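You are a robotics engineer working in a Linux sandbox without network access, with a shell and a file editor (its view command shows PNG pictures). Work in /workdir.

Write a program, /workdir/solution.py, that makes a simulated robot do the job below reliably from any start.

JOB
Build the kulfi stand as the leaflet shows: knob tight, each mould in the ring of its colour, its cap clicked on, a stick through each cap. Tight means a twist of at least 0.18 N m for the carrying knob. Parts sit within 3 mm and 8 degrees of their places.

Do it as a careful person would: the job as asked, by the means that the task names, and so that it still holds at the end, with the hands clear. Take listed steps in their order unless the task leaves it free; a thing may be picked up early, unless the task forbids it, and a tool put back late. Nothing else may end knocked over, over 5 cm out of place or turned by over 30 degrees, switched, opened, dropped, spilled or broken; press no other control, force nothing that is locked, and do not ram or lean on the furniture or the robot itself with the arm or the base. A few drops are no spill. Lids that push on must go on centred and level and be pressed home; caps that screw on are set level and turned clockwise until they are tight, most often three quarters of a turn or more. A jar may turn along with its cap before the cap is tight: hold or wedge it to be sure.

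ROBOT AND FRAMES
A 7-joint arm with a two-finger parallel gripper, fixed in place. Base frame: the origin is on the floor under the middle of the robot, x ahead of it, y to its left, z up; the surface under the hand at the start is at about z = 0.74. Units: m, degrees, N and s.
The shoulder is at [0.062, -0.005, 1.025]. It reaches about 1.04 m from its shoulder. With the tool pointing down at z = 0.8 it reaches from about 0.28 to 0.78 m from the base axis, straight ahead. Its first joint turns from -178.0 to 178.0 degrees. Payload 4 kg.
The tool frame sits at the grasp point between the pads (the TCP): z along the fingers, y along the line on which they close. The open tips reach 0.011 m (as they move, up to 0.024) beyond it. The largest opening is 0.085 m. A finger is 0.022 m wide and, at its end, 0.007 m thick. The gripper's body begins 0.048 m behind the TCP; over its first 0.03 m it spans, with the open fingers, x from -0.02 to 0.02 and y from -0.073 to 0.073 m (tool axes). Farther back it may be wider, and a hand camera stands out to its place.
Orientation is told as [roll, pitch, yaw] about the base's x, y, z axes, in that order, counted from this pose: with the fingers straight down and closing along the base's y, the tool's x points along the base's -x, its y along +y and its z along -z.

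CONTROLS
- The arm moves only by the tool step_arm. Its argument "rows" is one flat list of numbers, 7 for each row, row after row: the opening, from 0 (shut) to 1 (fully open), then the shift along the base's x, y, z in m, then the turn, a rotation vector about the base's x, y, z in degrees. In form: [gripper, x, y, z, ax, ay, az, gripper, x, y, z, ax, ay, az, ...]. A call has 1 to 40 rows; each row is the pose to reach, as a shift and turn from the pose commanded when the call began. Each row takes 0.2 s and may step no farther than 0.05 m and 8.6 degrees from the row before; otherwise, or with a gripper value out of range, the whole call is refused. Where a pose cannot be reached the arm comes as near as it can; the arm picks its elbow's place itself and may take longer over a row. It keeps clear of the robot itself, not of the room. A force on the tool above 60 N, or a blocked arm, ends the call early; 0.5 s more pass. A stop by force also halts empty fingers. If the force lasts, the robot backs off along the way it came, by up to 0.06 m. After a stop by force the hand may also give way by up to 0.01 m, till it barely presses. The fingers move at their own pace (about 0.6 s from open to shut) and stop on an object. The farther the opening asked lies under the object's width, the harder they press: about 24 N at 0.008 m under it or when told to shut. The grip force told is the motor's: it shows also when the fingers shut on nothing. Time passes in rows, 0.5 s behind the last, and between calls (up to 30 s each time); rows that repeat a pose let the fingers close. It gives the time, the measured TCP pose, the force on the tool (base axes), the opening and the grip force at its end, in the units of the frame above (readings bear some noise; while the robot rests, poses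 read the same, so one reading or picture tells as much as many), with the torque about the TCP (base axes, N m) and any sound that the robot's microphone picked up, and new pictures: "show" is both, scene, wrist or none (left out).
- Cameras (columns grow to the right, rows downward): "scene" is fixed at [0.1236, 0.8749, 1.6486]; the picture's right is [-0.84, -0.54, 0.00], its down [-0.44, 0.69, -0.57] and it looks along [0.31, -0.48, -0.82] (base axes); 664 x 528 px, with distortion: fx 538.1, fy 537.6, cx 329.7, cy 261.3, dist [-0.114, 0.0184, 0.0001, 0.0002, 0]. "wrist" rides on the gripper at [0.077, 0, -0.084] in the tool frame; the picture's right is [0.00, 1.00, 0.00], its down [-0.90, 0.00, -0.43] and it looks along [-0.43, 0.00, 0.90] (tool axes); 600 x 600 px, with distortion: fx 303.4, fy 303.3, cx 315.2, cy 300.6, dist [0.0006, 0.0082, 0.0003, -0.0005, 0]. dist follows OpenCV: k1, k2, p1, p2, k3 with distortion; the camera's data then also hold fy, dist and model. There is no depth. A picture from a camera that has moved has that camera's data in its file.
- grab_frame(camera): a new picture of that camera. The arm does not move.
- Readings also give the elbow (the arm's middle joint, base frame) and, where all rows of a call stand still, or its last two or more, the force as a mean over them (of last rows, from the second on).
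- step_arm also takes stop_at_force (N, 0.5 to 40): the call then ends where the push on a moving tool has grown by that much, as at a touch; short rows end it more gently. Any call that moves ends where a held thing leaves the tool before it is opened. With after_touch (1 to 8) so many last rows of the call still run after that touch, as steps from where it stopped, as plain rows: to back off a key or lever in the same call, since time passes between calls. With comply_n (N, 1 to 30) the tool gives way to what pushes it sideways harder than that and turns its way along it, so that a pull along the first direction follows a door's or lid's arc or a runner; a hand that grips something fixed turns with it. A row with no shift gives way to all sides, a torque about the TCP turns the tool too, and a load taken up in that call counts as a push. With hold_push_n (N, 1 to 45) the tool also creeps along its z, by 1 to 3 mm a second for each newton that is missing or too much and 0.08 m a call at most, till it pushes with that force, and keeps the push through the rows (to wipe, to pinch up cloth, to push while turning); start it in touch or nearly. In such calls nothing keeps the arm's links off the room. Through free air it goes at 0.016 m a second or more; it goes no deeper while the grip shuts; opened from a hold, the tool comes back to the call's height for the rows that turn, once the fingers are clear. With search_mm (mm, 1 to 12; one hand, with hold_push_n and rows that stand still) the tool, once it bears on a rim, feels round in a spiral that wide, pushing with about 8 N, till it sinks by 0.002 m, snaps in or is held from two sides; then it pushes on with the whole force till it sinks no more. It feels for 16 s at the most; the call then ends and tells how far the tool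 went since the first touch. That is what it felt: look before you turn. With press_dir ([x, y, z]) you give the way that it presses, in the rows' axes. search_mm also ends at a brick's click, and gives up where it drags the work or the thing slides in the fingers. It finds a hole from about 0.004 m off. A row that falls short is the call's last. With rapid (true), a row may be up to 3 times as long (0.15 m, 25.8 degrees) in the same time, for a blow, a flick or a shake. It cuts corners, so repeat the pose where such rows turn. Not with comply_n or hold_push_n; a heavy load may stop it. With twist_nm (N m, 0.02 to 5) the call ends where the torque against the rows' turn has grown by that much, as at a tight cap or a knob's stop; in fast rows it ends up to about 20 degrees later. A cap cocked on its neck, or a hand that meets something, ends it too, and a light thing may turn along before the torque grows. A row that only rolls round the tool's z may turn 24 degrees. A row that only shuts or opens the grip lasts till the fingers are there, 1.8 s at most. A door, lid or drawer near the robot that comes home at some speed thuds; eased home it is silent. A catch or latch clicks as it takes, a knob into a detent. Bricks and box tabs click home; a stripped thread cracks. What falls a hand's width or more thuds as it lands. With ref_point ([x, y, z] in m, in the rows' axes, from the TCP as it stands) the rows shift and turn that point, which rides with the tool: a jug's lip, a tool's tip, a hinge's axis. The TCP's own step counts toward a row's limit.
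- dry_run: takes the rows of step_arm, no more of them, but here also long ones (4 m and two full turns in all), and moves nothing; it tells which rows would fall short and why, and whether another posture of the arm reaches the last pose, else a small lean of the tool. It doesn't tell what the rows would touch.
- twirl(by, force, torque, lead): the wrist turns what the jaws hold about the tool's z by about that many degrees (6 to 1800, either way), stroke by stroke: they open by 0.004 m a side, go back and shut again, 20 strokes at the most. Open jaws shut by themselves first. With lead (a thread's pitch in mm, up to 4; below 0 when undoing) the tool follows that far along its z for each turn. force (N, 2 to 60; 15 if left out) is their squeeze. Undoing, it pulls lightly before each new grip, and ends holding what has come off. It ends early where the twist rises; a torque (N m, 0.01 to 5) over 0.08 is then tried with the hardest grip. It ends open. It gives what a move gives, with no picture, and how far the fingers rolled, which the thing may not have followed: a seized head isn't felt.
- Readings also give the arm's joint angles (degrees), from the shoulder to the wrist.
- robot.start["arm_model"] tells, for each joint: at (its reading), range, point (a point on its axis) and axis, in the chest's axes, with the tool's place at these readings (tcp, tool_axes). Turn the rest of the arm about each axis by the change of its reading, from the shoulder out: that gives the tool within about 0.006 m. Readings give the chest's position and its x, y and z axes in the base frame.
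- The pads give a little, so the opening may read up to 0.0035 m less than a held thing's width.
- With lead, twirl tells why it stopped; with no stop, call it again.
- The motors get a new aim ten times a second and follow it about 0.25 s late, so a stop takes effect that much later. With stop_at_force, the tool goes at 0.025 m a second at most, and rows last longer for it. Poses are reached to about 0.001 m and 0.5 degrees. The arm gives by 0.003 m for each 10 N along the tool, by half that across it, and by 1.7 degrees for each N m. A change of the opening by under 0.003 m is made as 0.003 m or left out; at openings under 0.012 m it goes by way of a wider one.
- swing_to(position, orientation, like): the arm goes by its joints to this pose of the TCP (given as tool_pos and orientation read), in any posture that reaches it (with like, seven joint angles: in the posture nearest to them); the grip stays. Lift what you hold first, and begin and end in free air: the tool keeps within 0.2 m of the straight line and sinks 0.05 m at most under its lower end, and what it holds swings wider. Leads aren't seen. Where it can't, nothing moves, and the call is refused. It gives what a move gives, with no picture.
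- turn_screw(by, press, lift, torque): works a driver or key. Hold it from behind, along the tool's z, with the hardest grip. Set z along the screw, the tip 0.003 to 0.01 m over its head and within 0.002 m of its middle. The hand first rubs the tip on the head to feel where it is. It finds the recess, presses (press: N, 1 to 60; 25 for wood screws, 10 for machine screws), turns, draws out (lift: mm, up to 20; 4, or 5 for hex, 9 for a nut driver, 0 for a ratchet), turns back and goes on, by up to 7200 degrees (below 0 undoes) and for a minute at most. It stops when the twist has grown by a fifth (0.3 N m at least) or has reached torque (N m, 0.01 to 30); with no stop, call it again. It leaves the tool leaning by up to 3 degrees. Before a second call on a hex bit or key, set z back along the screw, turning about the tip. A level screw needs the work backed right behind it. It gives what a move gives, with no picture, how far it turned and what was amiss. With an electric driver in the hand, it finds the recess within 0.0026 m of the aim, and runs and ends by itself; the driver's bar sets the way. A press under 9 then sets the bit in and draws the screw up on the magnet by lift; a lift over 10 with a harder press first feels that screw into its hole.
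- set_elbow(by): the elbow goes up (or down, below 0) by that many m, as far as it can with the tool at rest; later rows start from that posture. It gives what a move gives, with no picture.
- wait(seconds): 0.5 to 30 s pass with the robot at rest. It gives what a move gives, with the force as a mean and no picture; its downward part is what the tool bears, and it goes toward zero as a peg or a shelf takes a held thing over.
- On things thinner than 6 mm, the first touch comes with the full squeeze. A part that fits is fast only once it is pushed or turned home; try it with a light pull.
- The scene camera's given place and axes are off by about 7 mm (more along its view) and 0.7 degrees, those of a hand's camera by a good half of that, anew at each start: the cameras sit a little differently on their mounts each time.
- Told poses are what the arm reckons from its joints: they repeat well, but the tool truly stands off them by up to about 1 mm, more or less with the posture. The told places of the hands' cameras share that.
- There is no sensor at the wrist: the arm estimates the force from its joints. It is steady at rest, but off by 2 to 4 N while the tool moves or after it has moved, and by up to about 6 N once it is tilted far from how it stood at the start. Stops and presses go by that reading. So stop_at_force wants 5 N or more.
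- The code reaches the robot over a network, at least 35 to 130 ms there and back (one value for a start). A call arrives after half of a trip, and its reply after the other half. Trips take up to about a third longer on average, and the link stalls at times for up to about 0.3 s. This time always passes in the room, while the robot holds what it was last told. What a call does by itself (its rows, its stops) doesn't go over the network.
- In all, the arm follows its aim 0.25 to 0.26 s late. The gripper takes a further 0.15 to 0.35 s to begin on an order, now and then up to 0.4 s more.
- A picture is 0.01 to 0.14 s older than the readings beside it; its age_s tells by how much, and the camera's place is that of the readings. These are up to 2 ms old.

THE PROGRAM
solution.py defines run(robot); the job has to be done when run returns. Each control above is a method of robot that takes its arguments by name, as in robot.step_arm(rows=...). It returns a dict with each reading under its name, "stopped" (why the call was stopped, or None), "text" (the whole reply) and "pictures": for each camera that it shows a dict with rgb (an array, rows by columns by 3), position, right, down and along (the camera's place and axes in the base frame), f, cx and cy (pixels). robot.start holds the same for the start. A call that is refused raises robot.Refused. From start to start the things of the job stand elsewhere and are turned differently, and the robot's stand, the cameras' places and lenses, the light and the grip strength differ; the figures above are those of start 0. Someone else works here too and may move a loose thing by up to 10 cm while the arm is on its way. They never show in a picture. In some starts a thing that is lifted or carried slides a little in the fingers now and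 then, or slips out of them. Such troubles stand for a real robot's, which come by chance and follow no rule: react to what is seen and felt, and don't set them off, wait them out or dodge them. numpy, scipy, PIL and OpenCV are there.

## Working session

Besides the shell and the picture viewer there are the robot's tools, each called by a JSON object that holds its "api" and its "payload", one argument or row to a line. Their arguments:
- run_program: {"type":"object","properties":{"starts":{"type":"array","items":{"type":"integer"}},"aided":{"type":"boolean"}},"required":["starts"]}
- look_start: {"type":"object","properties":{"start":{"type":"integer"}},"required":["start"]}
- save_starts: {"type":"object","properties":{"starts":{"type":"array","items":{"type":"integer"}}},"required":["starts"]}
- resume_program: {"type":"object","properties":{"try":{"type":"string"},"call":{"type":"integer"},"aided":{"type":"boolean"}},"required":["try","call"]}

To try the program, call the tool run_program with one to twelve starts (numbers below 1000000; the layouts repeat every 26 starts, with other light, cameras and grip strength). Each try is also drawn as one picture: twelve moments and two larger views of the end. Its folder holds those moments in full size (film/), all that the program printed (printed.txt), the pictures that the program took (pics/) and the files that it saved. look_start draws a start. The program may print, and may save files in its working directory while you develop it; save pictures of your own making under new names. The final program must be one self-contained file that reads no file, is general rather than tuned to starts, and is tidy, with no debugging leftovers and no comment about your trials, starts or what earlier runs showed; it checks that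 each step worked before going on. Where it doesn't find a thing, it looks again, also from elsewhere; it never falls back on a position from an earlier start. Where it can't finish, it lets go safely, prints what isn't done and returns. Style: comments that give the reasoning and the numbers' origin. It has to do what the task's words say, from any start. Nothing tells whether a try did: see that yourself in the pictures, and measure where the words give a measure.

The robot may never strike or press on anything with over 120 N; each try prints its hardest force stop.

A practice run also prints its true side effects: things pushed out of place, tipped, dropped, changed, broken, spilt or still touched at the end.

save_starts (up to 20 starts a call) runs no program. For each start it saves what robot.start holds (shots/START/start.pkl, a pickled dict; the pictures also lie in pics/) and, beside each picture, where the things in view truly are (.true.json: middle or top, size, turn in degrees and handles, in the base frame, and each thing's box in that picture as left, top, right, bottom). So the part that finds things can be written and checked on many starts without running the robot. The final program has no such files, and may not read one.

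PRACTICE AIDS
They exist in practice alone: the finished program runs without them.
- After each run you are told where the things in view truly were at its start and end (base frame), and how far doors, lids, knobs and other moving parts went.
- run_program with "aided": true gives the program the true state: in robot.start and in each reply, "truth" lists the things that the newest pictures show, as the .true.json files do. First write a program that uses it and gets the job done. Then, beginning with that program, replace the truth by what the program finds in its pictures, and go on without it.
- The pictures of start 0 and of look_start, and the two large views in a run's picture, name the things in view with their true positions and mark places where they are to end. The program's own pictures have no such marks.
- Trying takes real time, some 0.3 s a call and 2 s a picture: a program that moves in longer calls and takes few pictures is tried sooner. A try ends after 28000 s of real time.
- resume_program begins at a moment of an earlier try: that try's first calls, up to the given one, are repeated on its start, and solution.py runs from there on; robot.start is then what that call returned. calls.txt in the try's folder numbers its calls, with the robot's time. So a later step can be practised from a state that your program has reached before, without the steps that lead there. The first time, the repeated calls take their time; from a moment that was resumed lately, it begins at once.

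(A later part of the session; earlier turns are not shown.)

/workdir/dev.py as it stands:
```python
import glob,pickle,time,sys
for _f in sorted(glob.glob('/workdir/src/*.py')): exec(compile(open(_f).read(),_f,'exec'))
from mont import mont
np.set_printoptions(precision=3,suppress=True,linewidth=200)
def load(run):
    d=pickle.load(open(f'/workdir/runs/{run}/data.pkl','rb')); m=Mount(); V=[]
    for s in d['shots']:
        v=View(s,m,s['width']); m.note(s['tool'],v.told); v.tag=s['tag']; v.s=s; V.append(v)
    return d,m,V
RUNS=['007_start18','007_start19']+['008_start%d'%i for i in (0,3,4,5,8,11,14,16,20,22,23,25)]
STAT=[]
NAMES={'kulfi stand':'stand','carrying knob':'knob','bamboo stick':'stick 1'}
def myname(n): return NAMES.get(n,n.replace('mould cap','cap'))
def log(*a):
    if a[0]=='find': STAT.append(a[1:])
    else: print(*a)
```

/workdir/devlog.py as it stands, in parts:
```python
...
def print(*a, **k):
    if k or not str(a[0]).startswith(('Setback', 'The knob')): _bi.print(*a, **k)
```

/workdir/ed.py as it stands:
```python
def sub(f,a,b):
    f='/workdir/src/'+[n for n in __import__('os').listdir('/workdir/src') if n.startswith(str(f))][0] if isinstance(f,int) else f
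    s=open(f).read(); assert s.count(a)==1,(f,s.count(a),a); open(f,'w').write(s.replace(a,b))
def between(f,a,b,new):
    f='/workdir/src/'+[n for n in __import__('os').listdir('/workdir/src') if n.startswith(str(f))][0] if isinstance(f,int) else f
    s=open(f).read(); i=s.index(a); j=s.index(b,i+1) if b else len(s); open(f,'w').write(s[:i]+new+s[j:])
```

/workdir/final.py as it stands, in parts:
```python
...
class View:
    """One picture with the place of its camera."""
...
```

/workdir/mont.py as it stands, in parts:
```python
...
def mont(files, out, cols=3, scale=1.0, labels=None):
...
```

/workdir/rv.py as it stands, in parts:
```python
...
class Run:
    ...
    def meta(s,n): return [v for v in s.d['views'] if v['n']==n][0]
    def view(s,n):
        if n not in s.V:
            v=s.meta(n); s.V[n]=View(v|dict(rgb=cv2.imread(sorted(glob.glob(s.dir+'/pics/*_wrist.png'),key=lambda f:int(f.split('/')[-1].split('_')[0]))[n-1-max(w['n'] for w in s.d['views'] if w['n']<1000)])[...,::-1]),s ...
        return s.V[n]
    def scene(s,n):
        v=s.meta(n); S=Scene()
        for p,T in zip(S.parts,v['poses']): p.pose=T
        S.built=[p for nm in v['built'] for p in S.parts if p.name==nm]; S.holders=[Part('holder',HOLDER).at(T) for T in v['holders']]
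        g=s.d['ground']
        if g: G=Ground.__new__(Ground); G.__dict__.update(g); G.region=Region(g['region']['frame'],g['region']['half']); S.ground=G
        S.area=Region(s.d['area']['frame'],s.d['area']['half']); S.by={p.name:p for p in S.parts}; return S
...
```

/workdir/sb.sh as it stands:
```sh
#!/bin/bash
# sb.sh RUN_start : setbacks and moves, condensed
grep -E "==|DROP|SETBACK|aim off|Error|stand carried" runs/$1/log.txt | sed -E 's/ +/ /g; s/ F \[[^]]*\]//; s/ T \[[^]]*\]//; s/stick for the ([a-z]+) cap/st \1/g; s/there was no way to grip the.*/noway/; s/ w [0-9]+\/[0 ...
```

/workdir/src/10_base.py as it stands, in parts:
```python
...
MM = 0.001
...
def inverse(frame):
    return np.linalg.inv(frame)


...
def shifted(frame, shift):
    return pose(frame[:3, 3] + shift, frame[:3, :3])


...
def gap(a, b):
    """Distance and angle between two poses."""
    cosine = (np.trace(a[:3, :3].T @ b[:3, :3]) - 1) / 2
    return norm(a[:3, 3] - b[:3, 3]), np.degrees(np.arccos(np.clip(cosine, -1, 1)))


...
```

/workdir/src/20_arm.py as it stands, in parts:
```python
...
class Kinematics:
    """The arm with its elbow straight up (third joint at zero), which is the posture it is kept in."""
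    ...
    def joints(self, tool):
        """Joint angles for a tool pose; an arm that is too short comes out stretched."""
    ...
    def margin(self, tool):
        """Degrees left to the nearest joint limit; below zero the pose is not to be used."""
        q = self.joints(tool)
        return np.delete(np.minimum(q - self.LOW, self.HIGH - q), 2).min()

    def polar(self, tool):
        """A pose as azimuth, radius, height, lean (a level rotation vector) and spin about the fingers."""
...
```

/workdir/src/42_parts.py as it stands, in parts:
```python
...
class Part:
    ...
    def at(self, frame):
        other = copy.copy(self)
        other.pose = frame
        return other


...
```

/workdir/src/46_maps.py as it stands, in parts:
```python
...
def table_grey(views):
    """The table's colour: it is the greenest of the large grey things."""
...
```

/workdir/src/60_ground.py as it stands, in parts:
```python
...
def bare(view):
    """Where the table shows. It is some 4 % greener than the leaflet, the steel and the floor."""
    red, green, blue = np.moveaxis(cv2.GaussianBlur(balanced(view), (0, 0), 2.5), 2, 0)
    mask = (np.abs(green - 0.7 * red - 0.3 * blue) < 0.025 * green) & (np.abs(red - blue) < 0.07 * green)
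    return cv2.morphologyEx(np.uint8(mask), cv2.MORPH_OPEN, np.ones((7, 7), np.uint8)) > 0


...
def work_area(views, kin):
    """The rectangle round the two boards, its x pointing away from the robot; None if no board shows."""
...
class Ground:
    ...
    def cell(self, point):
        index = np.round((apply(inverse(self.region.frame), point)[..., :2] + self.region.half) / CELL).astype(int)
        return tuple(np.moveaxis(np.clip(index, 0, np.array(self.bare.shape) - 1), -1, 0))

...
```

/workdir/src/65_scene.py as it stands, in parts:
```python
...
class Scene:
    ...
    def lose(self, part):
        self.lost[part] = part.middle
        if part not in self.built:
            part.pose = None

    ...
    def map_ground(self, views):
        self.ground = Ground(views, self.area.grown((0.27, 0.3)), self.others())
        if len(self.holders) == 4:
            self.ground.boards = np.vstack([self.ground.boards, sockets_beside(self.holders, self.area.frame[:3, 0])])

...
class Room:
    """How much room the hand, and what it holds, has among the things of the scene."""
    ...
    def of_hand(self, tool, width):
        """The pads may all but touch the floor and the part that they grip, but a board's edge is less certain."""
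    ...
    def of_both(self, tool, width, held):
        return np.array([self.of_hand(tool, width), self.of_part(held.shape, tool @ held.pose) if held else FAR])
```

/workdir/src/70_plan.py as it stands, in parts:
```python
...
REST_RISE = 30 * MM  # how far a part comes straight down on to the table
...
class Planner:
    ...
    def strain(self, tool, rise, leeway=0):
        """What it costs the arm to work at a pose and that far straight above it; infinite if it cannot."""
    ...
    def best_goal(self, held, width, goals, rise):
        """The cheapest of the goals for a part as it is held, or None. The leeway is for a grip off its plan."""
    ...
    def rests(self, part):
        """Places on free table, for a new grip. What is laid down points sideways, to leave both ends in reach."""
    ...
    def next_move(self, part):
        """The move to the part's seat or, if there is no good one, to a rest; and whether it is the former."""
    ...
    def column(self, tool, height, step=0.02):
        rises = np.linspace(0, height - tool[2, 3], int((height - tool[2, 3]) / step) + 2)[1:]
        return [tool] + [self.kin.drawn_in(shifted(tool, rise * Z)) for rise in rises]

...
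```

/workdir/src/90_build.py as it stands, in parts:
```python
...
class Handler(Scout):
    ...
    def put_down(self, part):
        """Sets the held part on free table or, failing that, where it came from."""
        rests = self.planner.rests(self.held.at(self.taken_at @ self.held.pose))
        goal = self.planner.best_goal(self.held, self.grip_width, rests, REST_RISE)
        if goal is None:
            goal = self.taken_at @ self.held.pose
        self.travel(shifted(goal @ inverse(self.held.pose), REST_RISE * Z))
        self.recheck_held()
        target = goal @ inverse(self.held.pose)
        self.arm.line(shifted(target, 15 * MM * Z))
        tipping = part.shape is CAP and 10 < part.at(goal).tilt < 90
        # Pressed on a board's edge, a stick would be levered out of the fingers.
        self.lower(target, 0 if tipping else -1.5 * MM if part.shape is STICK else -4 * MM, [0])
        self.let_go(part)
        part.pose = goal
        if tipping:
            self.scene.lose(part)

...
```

```bash
cd /workdir && export OMP_NUM_THREADS=1 OPENBLAS_NUM_THREADS=1; cat > t69.py <<'E'
from rv import *
def pic(G):
    im=np.zeros(G.bare.shape+(3,),np.uint8); im[G.bare]=(120,160,120); im[G.cell(G.boards)]=(60,140,200)
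    im[G.cell(G.clutter)]=np.c_[0*G.clutter[:,2]+255,(G.clutter[:,2]-.74)*800,0*G.clutter[:,2]]; im[G.leaflet,2]=255
    return cv2.resize(im[::-1,::-1],(700,460),interpolation=0)
R=Run('043_start89'); S=R.scene(11); out=[pic(S.ground)]
V=[R.view(n) for n in range(1,11)]; S.map_ground(V); out.append(pic(S.ground))
out.append(pic(Run('043_start91').scene(11).ground)); out.append(pic(Run('043_start92').scene(11).ground))
mont(out,'v/a.png',2)
E
python t69.py
```

```text
(no output)
```

View /workdir/v/a.png

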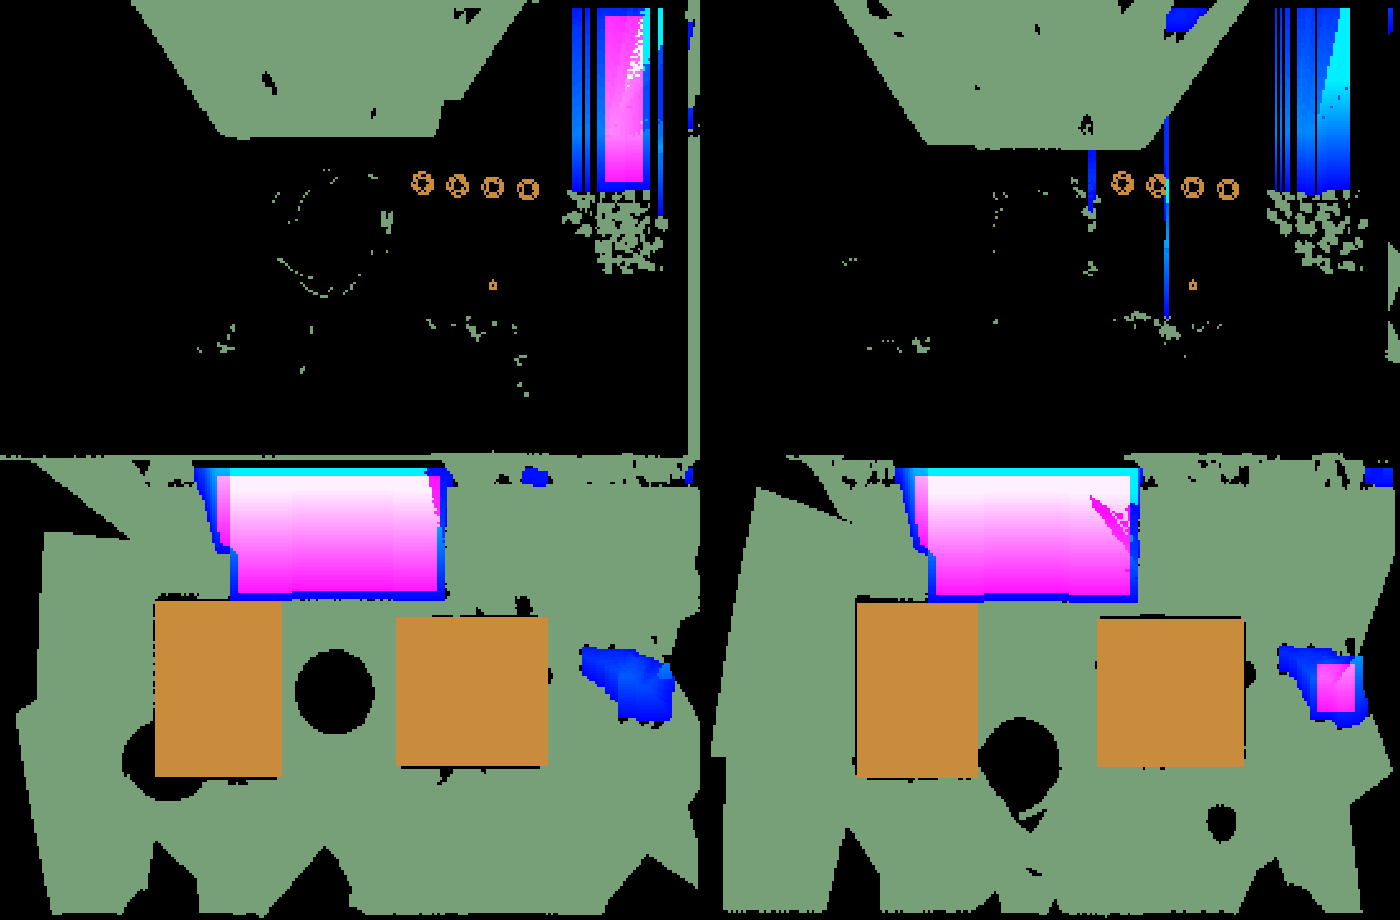

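```bash
cd /workdir && cat src/46_maps.py; export OMP_NUM_THREADS=1 OPENBLAS_NUM_THREADS=1; cat > t70.py <<'E'
from rv import *
R=Run('043_start89'); V=[R.view(n) for n in range(1,11)]; print(R.m.grey)
mont([cv2.resize(v.rgb[...,::-1],(300,300)) for v in V],'v/a.png',5)
E
python t70.py
```

```text
# ---------------------------------------------------------------- maps made from a picture

# Hue (degrees), saturation and value of each paint, once the table's grey has been scaled to 1.
PAINTS = {"red": ((-15, 18), (0.3, 2), (0.1, 9)), "green": ((95, 150), (0.24, 2), (0.08, 9)),
          "blue": ((205, 245), (0.3, 2), (0.1, 9)), "yellow": ((30, 62), (0.25, 2), (0.15, 9)),
          "wood": ((22, 50), (0.24, 0.72), (0.3, 9)), "slate": ((195, 232), (0.11, 0.3), (0.25, 1.1)),
          "black": ((-60, 300), (0, 0.4), (0, 0.5)), "grey": ((-60, 300), (0, 0.2), (0.5, 9))}

EDGE_WAYS = 8  # directions that edges are sorted into


def cached(make):
    """Keeps a map that is made from a view with that view."""
    def lookup(view, *arguments):
        key = (make.__name__, *arguments)
        if key not in view.maps:
            view.maps[key] = make(view, *arguments)
        return view.maps[key]
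    return lookup


@functools.lru_cache(6)  # quickly made and large, so it is kept for the views of one fit only
def smooth(view):
    return cv2.GaussianBlur(view.rgb.astype(np.float32), (0, 0), 0.6)


@cached
def open_sight(view):
    """1 where the picture is not covered by the hand."""
    free = np.zeros(view.rgb.shape[:2], np.uint8)
    free[1:-1, 1:-1] = 1
    if view.mount is not None:
        free[500:] = 0  # the palm
        hand = hand_at(view.width)
        for corners in hand.corners[:hand.fingers]:
            local = apply(inverse(view.mount.true), corners)
            pixels = local[:, :2] / np.maximum(local[:, 2:], 5 * MM) * view.focal + view.centre
            cv2.fillConvexPoly(free, cv2.convexHull(pixels.astype(np.int32)), 0)
    return cv2.erode(blanked(free, view, view.masked), np.ones((11, 11), np.uint8))


def blanked(mask, view, parts):
    mask = mask.copy()
    for part, solid in ((part, solid) for part in parts for solid in part.shape.solids):
        outline = view.project(apply(part.pose, solid.surface))
        outline = outline[np.isfinite(outline).all(1)]
        if len(outline):
            cv2.fillConvexPoly(mask, cv2.convexHull(outline.astype(np.int32)), 0)
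    return mask


def in_sight(view, points, blockers=()):
    """Which points the view shows, past the hand and past the given parts."""
    seen = sample(open_sight(view), view.project(points)) > 0
    eye, middle = view.eye, points.mean(0)
    spread = norm(points - middle).max()
    for other in [*blockers, *view.hidden_by]:
        share = np.clip((other.middle - eye) @ (middle - eye) / norm(middle - eye) ** 2, 0, 1)
        if seen.any() and norm(eye + share * (middle - eye) - other.middle) < spread + other.shape.bound:
            back = inverse(other.pose)
            seen &= other.shape.crossing(apply(back, eye), apply(back, points), 0.5 * MM) > 0.985
    return seen


def table_grey(views):
    """The table's colour: it is the greenest of the large grey things."""
    pixels = np.vstack([cv2.blur(view.rgb.astype(float), (7, 7))[::4, ::4].reshape(-1, 3) for view in views])
    greys = pixels[(np.ptp(pixels, axis=1) < 0.22 * pixels.max(1)) & (pixels.max(1) > 70)]
    tints = greys / greys[:, 1:2]
    table = np.argsort(tints @ [0.7, 0, 0.3])[:len(greys) * 3 // 10]
    return np.median(greys[table, 1]) * np.median(tints[table], axis=0)


def balanced(view):
    """The picture, scaled so that the table is 1 in each colour."""
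    return smooth(view) / np.float32(table_grey([view]) if view.mount is None else view.mount.grey)


@cached
def edge_ways(view):
    """For each pixel on an edge, the direction across it in steps of 180 / EDGE_WAYS degrees; elsewhere NaN."""
    soft = cv2.GaussianBlur(smooth(view), (0, 0), 0.6)
    dx, dy = cv2.Sobel(soft, cv2.CV_32F, 1, 0), cv2.Sobel(soft, cv2.CV_32F, 0, 1)
    edges = cv2.Canny(dx.astype(np.int16), dy.astype(np.int16), 20, 36, L2gradient=True) > 0
    double = np.arctan2(2 * (dx * dy).sum(2), (dx * dx - dy * dy).sum(2))
    return np.where(edges, double * EDGE_WAYS / (2 * np.pi), np.nan).astype(np.float16)


@cached
def edge_gaps(view):
    """For each direction, the distance to the nearest edge of that direction, in quarter pixels."""
    ways = edge_ways(view).astype(np.float32)
    return np.array([np.minimum(4 * gaps(np.abs(wrap(ways - way, EDGE_WAYS)) < 0.9), 255)
                     for way in range(EDGE_WAYS)], np.uint8)


def gaps(mask):
    return np.minimum(cv2.distanceTransform(np.uint8(~mask), cv2.DIST_L2, 5), 120)


def painted(view, paint):
    if paint == "edge":
        return np.isfinite(edge_ways(view))
    hsv = cv2.cvtColor(balanced(view) * np.float32([0.98, 1.05, 1.03]), cv2.COLOR_RGB2HSV)  # the table's tint put back
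    hsv[..., 0] = (hsv[..., 0] + 60) % 360 - 60
    mask = cv2.inRange(hsv, *np.array(PAINTS[paint], float).T) > 0
    if paint == "yellow":  # wood is duller and redder; glare dulls the yellow, but leaves its hue
        mask &= hsv[..., 1] + 0.04 * (hsv[..., 0] - 34) > 0.78
    return cv2.medianBlur(np.uint8(mask), 3) > 0


@cached
def paint_gaps(view, paint):
    """Pixels to the nearest of that paint; within it, less than zero by the way to its border."""
    mask = painted(view, paint)
    return np.int8(np.round(gaps(mask) - gaps(~mask)))
[113.089 128.286 137.785]
```

View /workdir/v/a.png

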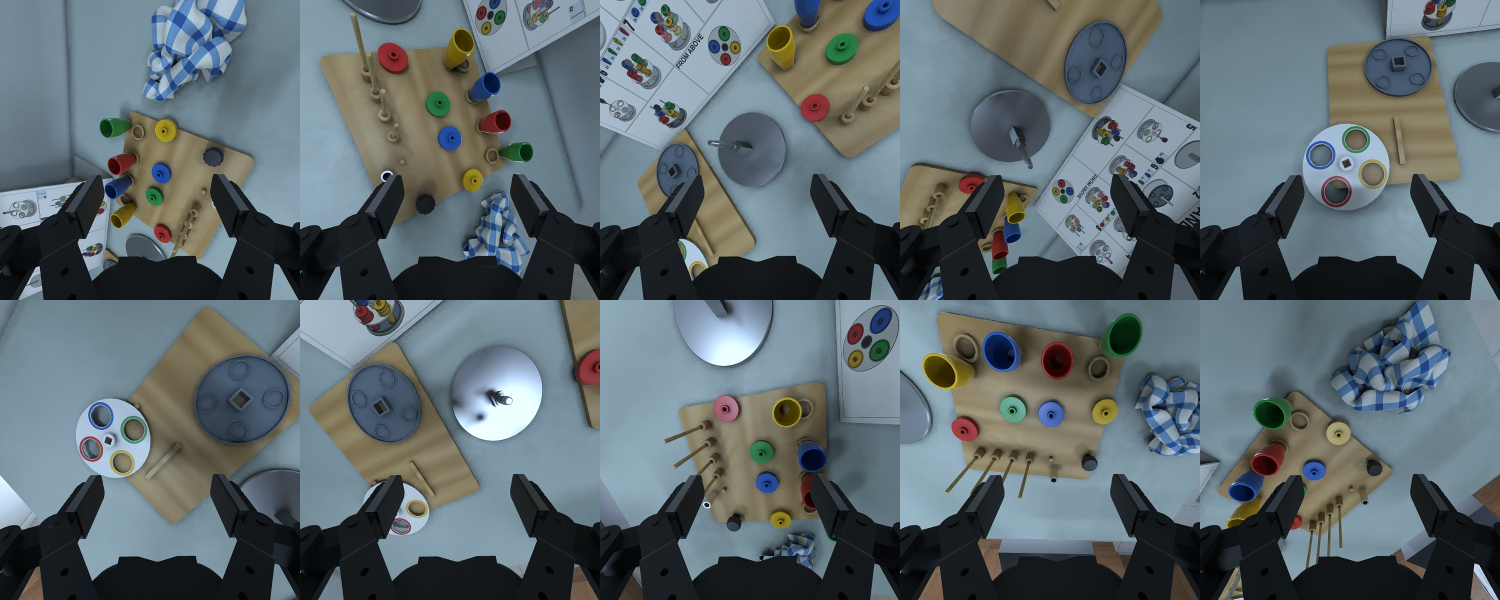

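```bash
cd /workdir && export OMP_NUM_THREADS=1 OPENBLAS_NUM_THREADS=1; cat > t71.py <<'E'
from rv import *
seen=set(); rows=[]
for r in sorted(glob.glob('runs/*_start*'),reverse=True):
    try: d=pickle.load(open(r+'/dev.pkl','rb'))
    except Exception: continue
    s=r.split('start')[1]
    if s in seen or not d['ground'] or d['views'][0]['call']>8 or d['start']['time']>1: continue
    seen.add(s); g=d['mount']['grey']; G=d['ground']
    rows.append((round(np.ptp(g)/g.max(),3),r[5:],g.round(),len(G['boards']),len(G['clutter']),int(G['bare'].sum())))
rows.sort(key=lambda x:x[0]); print(len(rows))
for x in rows[:4]+rows[-10:]: print(*x)
A=np.array([x[3:] for x in rows]); print(np.percentile(A,[0,3,10,50,90,97,100],axis=0))
for x in rows:
    if x[3]<4500 or x[5]<15000 or x[4]<3000: print('odd',*x)
g=np.array([x[2] for x in rows]); print(np.percentile(np.c_[g[:,1],g[:,0]/g[:,1],g[:,2]/g[:,1]],[0,3,10,50,90,97,100],axis=0))
E
python t71.py; ls shots | wc -l
```

```text
85
0.04 043_start87 [138. 144. 141.] 6708 5203 28114
0.042 018_start11 [116. 121. 117.] 6550 6059 30655
0.043 029_start132 [114. 119. 117.] 6716 5526 28178
0.043 024_start61 [121. 126. 122.] 6725 5190 27958
0.119 019_start47 [128. 141. 145.] 6482 5273 27466
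0.123 043_start88 [111. 123. 127.] 6830 5469 27941
0.124 029_start131 [133. 144. 151.] 6756 5341 28718
0.124 028_start126 [132. 136. 119.] 6716 5502 27802
0.138 028_start127 [ 96. 109. 112.] 6766 5895 28322
0.139 019_start37 [133. 131. 114.] 6638 4844 34133
0.17 024_start62 [111. 131. 133.] 6660 4953 30221
0.174 043_start92 [ 92. 108. 111.] 6708 5340 28665
0.179 043_start89 [113. 128. 138.] 292 2071 8314
0.204 019_start33 [ 97. 117. 123.] 6416 5155 28730
[[  292.    2071.    8314.  ]
 [ 6371.64  4743.68 26903.36]
 [ 6424.    4909.6  27337.2 ]
 [ 6708.    5255.   28503.  ]
 [ 6830.    5474.4  32781.2 ]
 [ 6861.    5730.64 33700.84]
 [ 6930.    6059.   34133.  ]]
odd 0.179 043_start89 [113. 128. 138.] 292 2071 8314
[[ 93.      0.829   0.87 ]
 [108.52    0.867   0.895]
 [116.4     0.905   0.914]
 [126.      0.944   0.96 ]
 [139.      0.984   1.017]
 [144.48    1.      1.04 ]
 [149.      1.015   1.078]]
26
```

```bash
cd /workdir && export OMP_NUM_THREADS=1 OPENBLAS_NUM_THREADS=1; cat > e4.py <<'E'
from ed import *
between(46,'def table_grey(views):','    tints = greys','''def table_grey(views):
    """The table's colour: it is the greenest of the large grey things. Most things are grey, which tells the cast."""
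    pixels = np.vstack([cv2.blur(view.rgb.astype(float), (7, 7))[::4, ::4].reshape(-1, 3) for view in views])
    pixels = pixels[pixels[:, 1] > 0.55 * np.percentile(pixels[:, 1], 75)]
    plain = pixels / np.median(pixels / pixels[:, 1:2], axis=0)
    greys = pixels[np.ptp(plain, axis=1) < 0.2 * plain.max(1)]
''')
E
python e4.py; cat > t72.py <<'E'
from rv import *
seen=set(); rows=[]
for r in sorted(glob.glob('runs/*_start*'),reverse=True):
    try: d=pickle.load(open(r+'/dev.pkl','rb'))
    except Exception: continue
    s=r.split('start')[1]
    if s in seen or not d['ground'] or d['views'][0]['call']>8 or d['start']['time']>1: continue
    seen.add(s)
    try:
        R=Run(r[5:]); V=[R.view(n) for n in range(1,11)]
    except Exception as e: continue
    g=table_grey(V); old=d['mount']['grey']; dev_=[]
    for c in ((.85,1,1.12),(1.12,1,.85),(.6,.6,.6)):
        W=[copy.copy(v) for v in V]
        for w in W: w.rgb=np.uint8(np.clip(w.rgb*np.array(c),0,255))
        h=table_grey(W)/c/g; dev_.append(np.abs(h/h[1]-1).max())
    q=g/old; rows.append((np.abs(q/q[1]-1).max(),q[1],max(dev_),r[5:],g.round()))
rows.sort(key=lambda x:-x[0]); print(len(rows))
for x in rows[:6]: print(*x)
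print(np.percentile([x[:3] for x in rows],[0,50,100],axis=0))
E
python t72.py
```

```text
54
0.06316812791596726 1.023226216990137 0.005318253195264799 043_start89 [108. 131. 143.]
0.00033194013964810143 0.9997054925636873 0.004341657798898502 029_start135 [134. 139. 127.]
0.0002961442078426302 0.991239597021463 0.00673933075657096 036_start78 [89. 92. 88.]
0.00029600898268367093 0.9983880422039859 0.004463278630154166 024_start58 [130. 139. 141.]
0.00027091692956549007 0.9978049115104952 0.004200367256650184 036_start72 [138. 148. 148.]
0.00023966654852491942 0.997877458610443 0.004002411127066341 043_start87 [138. 144. 141.]
[[0.    0.991 0.004]
 [0.    1.    0.005]
 [0.063 1.023 0.007]]
```

```bash
cd /workdir && export OMP_NUM_THREADS=1 OPENBLAS_NUM_THREADS=1; ls runs/043_start89/pics | head -4; cat runs/043_start89/pics/000_scene.json | head -c 600; echo; sed -n 1,81p src/30_view.py | grep -n -A22 "^class View"
```

```text
000_scene.json
000_scene.png
000_wrist.json
000_wrist.png
{"position": [0.2017, -0.372, 1.3792], "right": [0.817, -0.5767, 0.0], "down": [-0.3291, -0.4662, -0.8212], "along": [0.4736, 0.6709, -0.5706], "f": 607.4, "cx": 329.7, "cy": 261.3, "fy": 606.9, "dist": [-0.114, 0.0184, 0.0001, 0.0002, 0], "model": "radial", "age_s": 0.046}
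23:class View:
24-    """One picture with the place of its camera."""
25-
26-    def __init__(self, picture, mount=None, width=None):
27-        self.rgb = np.ascontiguousarray(picture["rgb"])
28-        axes = np.array([picture["right"], picture["down"], picture["along"]]).T
29-        self.told = pose(picture["position"], Rotation.from_matrix(axes).as_matrix())
30-        self.focal = np.array([picture["f"], picture.get("fy", picture["f"])])
31-        self.centre = np.array([picture["cx"], picture["cy"]])
32-        self.dist = np.array(picture.get("dist", np.zeros(5)), float)
33-        self.mount, self.width = mount, width
34-        self.maps = {}
35-        self.hidden_by = []  # what the hand held
36-        self.masked = []  # the same, where nothing of interest lies in front of it
37-        self.range = self.focal[0] * 1.9 * MM  # farther off, a pixel is too coarse for the small parts
38-
39-    @property
40-    def camera(self):
41-        return self.told if self.mount is None else self.told @ self.mount.correction
42-
43-    @property
44-    def eye(self):
45-        return self.camera[:3, 3]
```

```bash
cd /workdir && export OMP_NUM_THREADS=1 OPENBLAS_NUM_THREADS=1; cat > t73.py <<'E'
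from rv import *
import json
seen=set(); rows=[]
for r in sorted(glob.glob('runs/*_start*'),reverse=True):
    try: d=pickle.load(open(r+'/dev.pkl','rb'))
    except Exception: continue
    s=r.split('start')[1]
    if s in seen or not d['ground'] or d['views'][0]['call']>8 or d['start']['time']>1: continue
    try: v=View(json.load(open(r+'/pics/000_scene.json'))|dict(rgb=cv2.imread(r+'/pics/000_scene.png')[...,::-1]))
    except Exception: continue
    seen.add(s); a=work_area([v],Kinematics(d['start']))
    if a is None: print(r,'none'); continue
    g=gap(a.frame,d['area']['frame']); rows.append([g[0]*1000,g[1],*a.half*1000])
    if g[0]>.04 or g[1]>6: print(r,g,a.half)
print(len(rows),np.percentile(rows,[0,50,100],axis=0))
R=Run('043_start89'); V=[R.view(n) for n in range(1,11)]; R.m.grey=table_grey(V); S=R.scene(11); S.map_ground(V); G=S.ground; print(len(G.boards),len(G.clutter),G.bare.sum())
R=Run('043_start91'); S=R.scene(97); v=R.view(97); m=R.meta(97)
P=Planner(S,R.K); held=S.by[m['held'][0]].at(m['held'][1]); room=Room(S); w=v.width
t=v.tool; print(room.of_both(t,w,held),R.K.joints(t).round(),R.K.polar(t))
goal=P.best_goal(held,5.4*MM,P.rests(held.at(t@held.pose)),REST_RISE); e=shifted(goal@inverse(held.pose),REST_RISE*Z)
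print(room.of_both(e,w,held),R.K.joints(e).round(),R.K.polar(e))
for T in (t,e):
  for u in P.column(T,1.1)[::2]: print(u[2,3].round(3),room.of_both(u,w,held),R.K.margin(u).round(),R.K.joints(u).round())
E
python t73.py
```

```text
54 [[  0.      0.    143.876 367.5  ]
 [ 12.5     0.    162.5   377.5  ]
 [ 35.33    2.69  172.5   397.543]]
6890 5607 28060
[0.02 0.01] [25. 64.  0. 33. -4. 77. 34.] [26.44   0.725  0.863  3.886 -6.395  0.    31.137]Traceback (most recent call last):
  File "/workdir/t73.py", line 20, in <module>
    goal=P.best_goal(held,5.4*MM,P.rests(held.at(t@held.pose)),REST_RISE); e=shifted(goal@inverse(held.pose),REST_RISE*Z)
                                                                                     ~~~~^~~~~~~~~~~~~~~~~~~
ValueError: matmul: Input operand 0 does not have enough dimensions (has 0, gufunc core with signature (n?,k),(k,m?)->(n?,m?) requires 1)
```

```bash
cd /workdir && export OMP_NUM_THREADS=1 OPENBLAS_NUM_THREADS=1; cat > t74.py <<'E'
from rv import *
R=Run('043_start91'); S=R.scene(1457); p=S.by['stick for the red cap']; P=Planner(S,R.K); mv,f=P.next_move(p); print(mv.cost,mv.tool,mv.goal,R.K.joints(mv.goal@mv.tool).round(),sep='\n')
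S=R.scene(97); v=R.view(97); m=R.meta(97)
P=Planner(S,R.K); held=S.by[m['held'][0]].at(m['held'][1]); room=Room(S); w=v.width; t=v.tool
print(inverse(held.pose))
for c,g in sorted(P.rests(held.at(t@held.pose)),key=cost_of)[:12]+[(0,mv.goal)]:
    T=g@inverse(held.pose); print(round(c,1),g[:3,3],P.strain(T,REST_RISE,3),[room.of_hand(shifted(T,2*MM*Z),x) for x in (5.4*MM,13.4*MM)])
E
python t74.py
```

```text
3.6455650644875317
[[-0.131  0.     0.991 -0.014]
 [ 0.    -1.     0.     0.   ]
 [ 0.991  0.     0.131  0.108]
 [ 0.     0.     0.     1.   ]]
[[ 0.     1.     0.     0.61 ]
 [-0.     0.    -1.    -0.112]
 [-1.     0.     0.     0.753]
 [ 0.     0.     0.     1.   ]]
[-18.  53.   0.  77.  10.  48. -78.]
[[-0.131 -0.     0.991 -0.01 ]
 [ 0.002 -1.     0.    -0.001]
 [ 0.991  0.002  0.131  0.11 ]
 [ 0.     0.     0.     1.   ]]
0.6 [0.592 0.52  0.753] 0.530387030878106 [-0.001, -0.001]
0.6 [0.592 0.52  0.753] inf [-0.001, -0.001]
0.6 [0.592 0.49  0.753] 0.5631770712269885 [-0.001, -0.001]
0.6 [0.592 0.49  0.753] inf [-0.001, -0.001]
0.7 [0.592 0.46  0.753] 0.5975426184894161 [-0.001, -0.001]
0.7 [0.592 0.46  0.753] inf [-0.001, -0.001]
0.7 [0.592 0.43  0.753] 0.6342635057957895 [-0.001, -0.001]
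0.7 [0.592 0.43  0.753] inf [-0.001, -0.001]
0.8 [ 0.61  -0.112  0.753] 0.10635124950936775 [-0.001, -0.001]
0.8 [ 0.61  -0.112  0.753] inf [-0.001, -0.001]
0.8 [0.592 0.4   0.753] 0.673873047340468 [-0.001, -0.001]
0.8 [0.592 0.4   0.753] inf [-0.001, -0.001]
0 [ 0.61  -0.112  0.753] 0.10635124950936775 [-0.001, -0.001]
```

```bash
cd /workdir && cat > e4.py <<'E'
from ed import *
sub(90,'''        goal = self.planner.best_goal(self.held, self.grip_width, rests, REST_RISE)
        if goal is None:
            goal = self.taken_at @ self.held.pose
''','''        for drop in (0, 5 * MM, 10 * MM):  # if it has slid up between the fingers, they come down before it does
            raised = [(cost, shifted(rest, drop * Z)) for cost, rest in rests]
            if (goal := self.planner.best_goal(self.held, self.grip_width, raised, REST_RISE)) is not None:
                break
        else:
            goal = self.taken_at @ self.held.pose
''')
sub(90,"        if tipping:\n            self.scene.lose(part)","        if tipping or drop:\n            self.scene.lose(part)")
E
python e4.py; for s in 87 88 90 92 93 94 95 96; do echo -n "$s: "; ./sb.sh 043_start$s 9 4 1300 | sed -E 's/! dev drop;//g; s/ c[0-9]+//g; s/\[[^]]*\]//g'; done
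```

```text
87: DROP knob ;knob REST 9.0 s-112;knob final 3.8 s-23;blue mould final 1.3 s4;--;DROP red cap ;red cap final 2.8 s0;yellow cap final 3.1 s8;DROP yellow cap ;yellow cap final 3.5 s0;st blue final 1.0 s8;st green final 0.7 s4;

88: DROP spacer tube ;spacer tube final 2.2 s-12;knob final 1.1 s0;DROP knob ;knob REST 4.1 s68;knob final 0.9 s0;blue mould final 1.3 s4;--;DROP red cap ;red cap final 3.9 s16;yellow cap final 2.4 s0;DROP yellow cap ;yellow cap final 2.5 s0;st blue final 1.0 s8;st green final 0.8 s4;

90: DROP red cap ;red cap REST 24.7 s135;red cap REST 11.3 s-112;red cap final 2.4 s0;--;DROP yellow cap ;yellow cap REST 5.6 s-90;yellow cap final 2.4 s0;st blue final 0.6 s0;--;DROP st red ;st red final 3.7 s-45;st yellow final 0.4 s0;

92: DROP green mould ;green mould final 3.1 s45;red mould final 1.7 s16;yellow mould final 1.0 s0;--;DROP red cap ;red cap REST 20.6 s165;stand carried  ;red cap REST 20.1 s165;--;DROP yellow cap ;yellow cap final 2.4 s0;red cap final 2.5 s0;st blue final 0.5 s0;DROP st blue ;aim off 1.88 0.43;st blue REST 3.7 s-82;st blue final 1.9 s-23;--;DROP st red ;st red final 3.2 s-52;st yellow final 0.4 s0;stand carried  ;

93: DROP drip dish ;drip dish final inf;! noway;drip dish final inf;--;DROP holder plate ;holder plate final 1.9 s4;spacer tube final 1.6 s4;knob final 1.4 s4;--;DROP green mould ;aim off 2.85 0.27;green mould final inf;stand carried  ;--;DROP red mould ;red mould final 3.8 s-23;yellow mould final 1.2 s4;blue cap final 2.4 s0;

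94: DROP red mould ;red mould final 5.3 s68;yellow mould final 5.6 s-68;blue cap final 2.4 s0;DROP blue cap ;blue cap REST 12.3 s-112;stand carried  ;blue cap REST 12.4 s-112;--;DROP red cap ;red cap REST 9.0 s112;! something has been moved;red cap REST 9.8 s112;--;DROP yellow cap ;yellow cap final 2.4 s0;st blue final 0.5 s0;st green final 0.5 s0;DROP st green ;st green REST 3.4 s-90;st green final 2.2 s-23;st red final 0.6 s0;

95: DROP knob ;knob REST 13.4 s142;stand carried  ;knob REST 10.0 s150;--;DROP blue mould ;blue mould final 4.4 s68;green mould final 1.5 s8;red mould final 1.1 s0;DROP red mould ;red mould final 2.0 s-4;yellow mould final 1.0 s0;blue cap final 2.5 s0;--;DROP st blue ;st blue REST 3.4 s-90;st blue final 2.3 s-23;aim off 155.11 72.79;--;DROP st yellow ;st yellow final 4.3 s-45;6 ! the st yellow has slid in the fingers;st blue final 2.3 s-23;

96: DROP green mould ;green mould final 5.6 s68;red mould final 1.0 s0;yellow mould final 1.0 s0;--;DROP st blue ;st blue REST 3.1 s-90;st blue final 2.4 s-23;st green final 0.5 s0;
```

```bash
cd /workdir && ./sb.sh 043_start93 1 12 700;  grep -E "find drip" runs/043_start93/log.txt | cut -c1-150 | head -5; grep -A400 "DROP stick for the blue" runs/043_start95/log.txt | grep -E "==|SETBACK|closed|held pic|lowered" | cut -c1-150 | head -40
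```

```text
DROP drip dish [0.7 0.28 0.93];! dev drop;drip dish final inf c49;! noway;drip dish final inf c59;! noway;drip dish final inf c69;! noway;drip dish REST 3.3 s16 c79;drip dish final 3.2 s-30 c93;holder plate final 2.0 s4 c111;DROP holder plate [0.65 0.23 0.93];! dev drop;

  68.5 find drip dish [0.46 0.59 0.94 4.56] [740. 456. 760.] err [-2.   0.7  0.7] tilt 0.0/0 pic 10
  68.5 find drip dish [0.51 0.72 0.95 4.54] [741. 455. 760.] err [-0.9  0.   0.7] tilt 0.0/0 pic 10
 135.1 find drip dish [0.16 0.44 0.96 3.92] [703. 321. 795.] err [ 1.5  0.4 -7.3] tilt 49.7/52 pic 16
 135.1 find drip dish [0.16 0.48 0.95 3.96] [700. 322. 800.] err [-0.9  0.7 -2.2] tilt 52.8/52 pic 16
 155.3 find drip dish [0.18 0.43 0.97 3.93] [703. 320. 794.] err [ 1.5 -0.6 -7.5] tilt 49.5/52 pic 20
1249.1    SETBACK dev drop F [ 0.8 -0.2  0.6]
1267.8 == stick for the blue cap REST cost 3.4 slant -90 w 5/19 tcp [22.  0. 85.] call 541
1310.7    closed 5.2 38.5 F [0.9 1.2 0.2]
1322.4    held pic 123 [0. 0. 0. 0. 0. 0.] sup 0.35/0.35 seen 0.6 err [-1.7 -0.7  0.6] tilt 90.3/91
1325.8    lowered -1.5 [-0.43  0.33  0.1 ] F [0.3 0.  1.9]
1329.3 == stick for the blue cap final cost 2.3 slant -23 w 5/19 tcp [  8.   0. 122.] call 558
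1344.1    closed 5.2 38.2 F [-0.4  3.6  0.2]
1352.1    SETBACK the arm stopped short (stopped in row 10: the held thing left the tool; the commanded pose is now the measured one) F [ 0.2  3.  -0.
1369.4 == stick for the blue cap REST cost 3.0 slant -82 w 5/19 tcp [22.  0. 87.] call 582
1396.5    closed 5.2 39.1 F [0.7 2.3 2.9]
1402.2    held pic 132 [0. 0. 0. 0. 0. 0.] sup 0.51/0.51 seen 0.7 err [-0.1  0.1  3.3] tilt 90.1/93
1405.4    lowered -1.5 [ 0.17 -0.17  1.93] F [ 0.4 -1.2  4.3]
1409.5 == stick for the green cap final cost 0.5 slant 0 w 5/19 tcp [  0.   0. 120.] call 598
1425.9    closed 5.6 38.1 F [0.9 1.  1.1]
1436.9    held pic 135 [0. 0. 0. 0. 0. 0.] sup 0.82/0.82 seen 0.7 err [-1.1 -0.5  0.9] tilt 0.6/0
1446.2    lowered -9.0 [0.06 0.17 1.62] F [0.5 1.2 0.4]
1450.2 == stick for the red cap final cost 0.6 slant 0 w 5/19 tcp [  0.   0. 120.] call 613
1466.9    closed 5.6 38.6 F [0.9 1.3 0. ]
1479.7    held pic 139 [0. 0. 0. 0. 0. 0.] sup 0.74/0.74 seen 0.7 err [-0.2 -0.1 -0.7] tilt 0.9/0
1489.1    lowered -9.0 [ 0.64 -0.13  0.57] F [1.3 0.5 1.4]
1493.1 == stick for the yellow cap final cost 0.4 slant 0 w 5/19 tcp [  0.   0. 120.] call 628
1506.7    closed 5.6 38.8 F [0.  0.4 1.6]
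1514.2    SETBACK dev drop F [ 0.8  0.9 -0.3]
1532.2 == stick for the yellow cap final cost 4.3 slant -45 w 5/19 tcp [ 18.   0. 120.] call 651
1561.9    closed 5.6 38.6 F [2.2 1.5 1.2]
1577.7    held pic 149 [0. 0. 0. 0. 0. 0.] sup 0.63/0.63 seen 0.7 err [0.9 5.9 2.6] tilt 5.2/179
1577.7    SETBACK the stick for the yellow cap has slid in the fingers F [0.9 3.4 2.1]
1579.7    held pic 150 [0. 0. 0. 0. 0. 0.] sup 0.60/0.60 seen 0.7 err [1.5 7.5 3.2] tilt 7.1/179
1593.3    held pic 151 [0. 0. 0. 0. 0. 0.] sup 0.63/0.63 seen 0.7 err [ 6.4 -1.4  1.4] tilt 0.2/173
1598.9    lowered -9.0 [ 1.06 -1.07 72.58] F [ 0.1  2.7 -1. ]
1600.4    lowered -9.0 [-0.34  0.33 71.08] F [ 0.2  2.4 -0.1]
1604.4    held pic 152 [0. 0. 0. 0. 0. 0.] sup 0.57/0.57 seen 0.8 err [ 7.8 -1.6 -0.1] tilt 3.1/168
1610.3    lowered -9.0 [ 0.03  0.49 69.98] F [-0.4  2.5 -0.2]
1611.8    lowered -9.0 [-0.07 -0.31 68.18] F [0.  2.1 0.1]
1615.8    held pic 153 [0. 0. 0. 0. 0. 0.] sup 0.64/0.64 seen 0.8 err [ 7.  -1.9 -1.8] tilt 5.3/165
1615.8    SETBACK the stick for the yellow cap has slid in the fingers F [ 0.2  2.4 -1.2]
1617.9    held pic 154 [0. 0. 0. 0. 0. 0.] sup 0.66/0.66 seen 0.8 err [ 6.1 -1.8 -1.8] tilt 6.2/165
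1620.4    held pic 155 [0. 0. 0. 0. 0. 0.] sup 0.53/0.53 seen 0.7 err [12.8 -4.2  1.1] tilt 6.9/171
1620.4    SETBACK the stick for the yellow cap has slid in the fingers F [-1.   2.3  0. ]
1622.5    held pic 156 [0. 0. 0. 0. 0. 0.] sup 0.41/0.41 seen 0.7 err [15.7 -5.3  2.4] tilt 10.4/171
```

```bash
cd /workdir && ls && wc -l src/* && cat fin.py && cat mk.sh && cat drop.py
```

```text
__pycache__
bak
base0.py
chk.py
collect.py
dev.py
devlog.py
dm.py
drop.py
e.py
e1.py
e2.py
e3.py
e4.py
ed.py
fin.py
final.py
lg.sh
mem.py
mk.sh
mock.py
mont.py
pics
pl.py
r0.txt
r1.txt
reg.py
res.py
res2.py
res3.py
runs
rv.py
sb.sh
shots
sm.py
solution.py
src
st.py
start0
t1.py
t10.py
t11.py
t12.py
t13.py
t14.py
t15.py
t16.py
t17.py
t18.py
t19.py
t1b.py
t2.py
t20.py
t21.py
t22.py
t23.py
t24.py
t25.py
t26.py
t3.py
t30.py
t31.py
t32.py
t33.py
t34.py
t35.py
t4.py
t40.py
t41.py
t42.py
t43.py
t44.py
t45.py
t46.py
t47.py
t48.py
t49.py
t5.py
t50.py
t51.py
t52.py
t53.py
t54.py
t55.py
t55b.py
t55c.py
t56.py
t57.py
t6.py
t60.py
t61.py
t62.py
t63.py
t64.py
t65.py
t66.py
t67.py
t68.py
t69.py
t7.py
t70.py
t71.py
t72.py
t73.py
t74.py
t8.py
t9.py
tl.sh
tl2.sh
top.py
v
     7 src/05_head.py
   121 src/10_base.py
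   166 src/20_arm.py
    81 src/30_view.py
   132 src/40_shape.py
   103 src/42_parts.py
    72 src/44_hand.py
   118 src/46_maps.py
   188 src/50_fit.py
   276 src/55_search.py
    58 src/58_calib.py
    95 src/60_ground.py
   199 src/65_scene.py
   335 src/70_plan.py
   141 src/80_look.py
   527 src/90_build.py
  2619 total
"""Builds the final solution.py: src without the log calls."""
import glob,re,sys
files=sorted(glob.glob('src/*.py'))
txt=''
for f in files:
    s=open(f).read().rstrip('\n')+'\n'
    txt+=s+('' if '05_' in f else '\n\n')
lines=[l for l in txt.rstrip('\n').split('\n') if not re.match(r"\s+log\(",l) and 'near.other, far.other' not in l]
open(sys.argv[1] if len(sys.argv)>1 else 'solution.py','w').write('\n'.join(lines)+'\n')
#!/bin/bash
cd /workdir; for f in src/*.py; do cat $f; echo; echo; done > solution.py; cat devlog.py >> solution.py; python -m py_compile solution.py
_RNG = np.random.default_rng(); _DROPPED = {}
_follow = Arm.follow
def _f(self, poses, **o):
    h = B.held
    if h is not None and not o and len(poses) > 12 and h.name not in _DROPPED and gap(poses[0], poses[-1])[0] > .1:
        _DROPPED[h.name] = _RNG.random() < {STICK: .45, CAP: .3, MOULD: .3, KNOB: .3, SPACER: .4, PLATE: .15, DISH: .15}.get(h.shape, 0)
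        if _DROPPED[h.name]:
            k = int(_RNG.integers(1, min(len(poses) - 6, 16)))
            _follow(self, poses[:k]); keep = self.opening; self.opening = B.grip_width + .012; _follow(self, poses[k:k + 4]); self.opening = keep
            _p('   DROP', h.name, self.tool[:3, 3]); self.aim = self.tool
            raise Setback('dev drop')
    return _follow(self, poses, **o)
Arm.follow = _f
```

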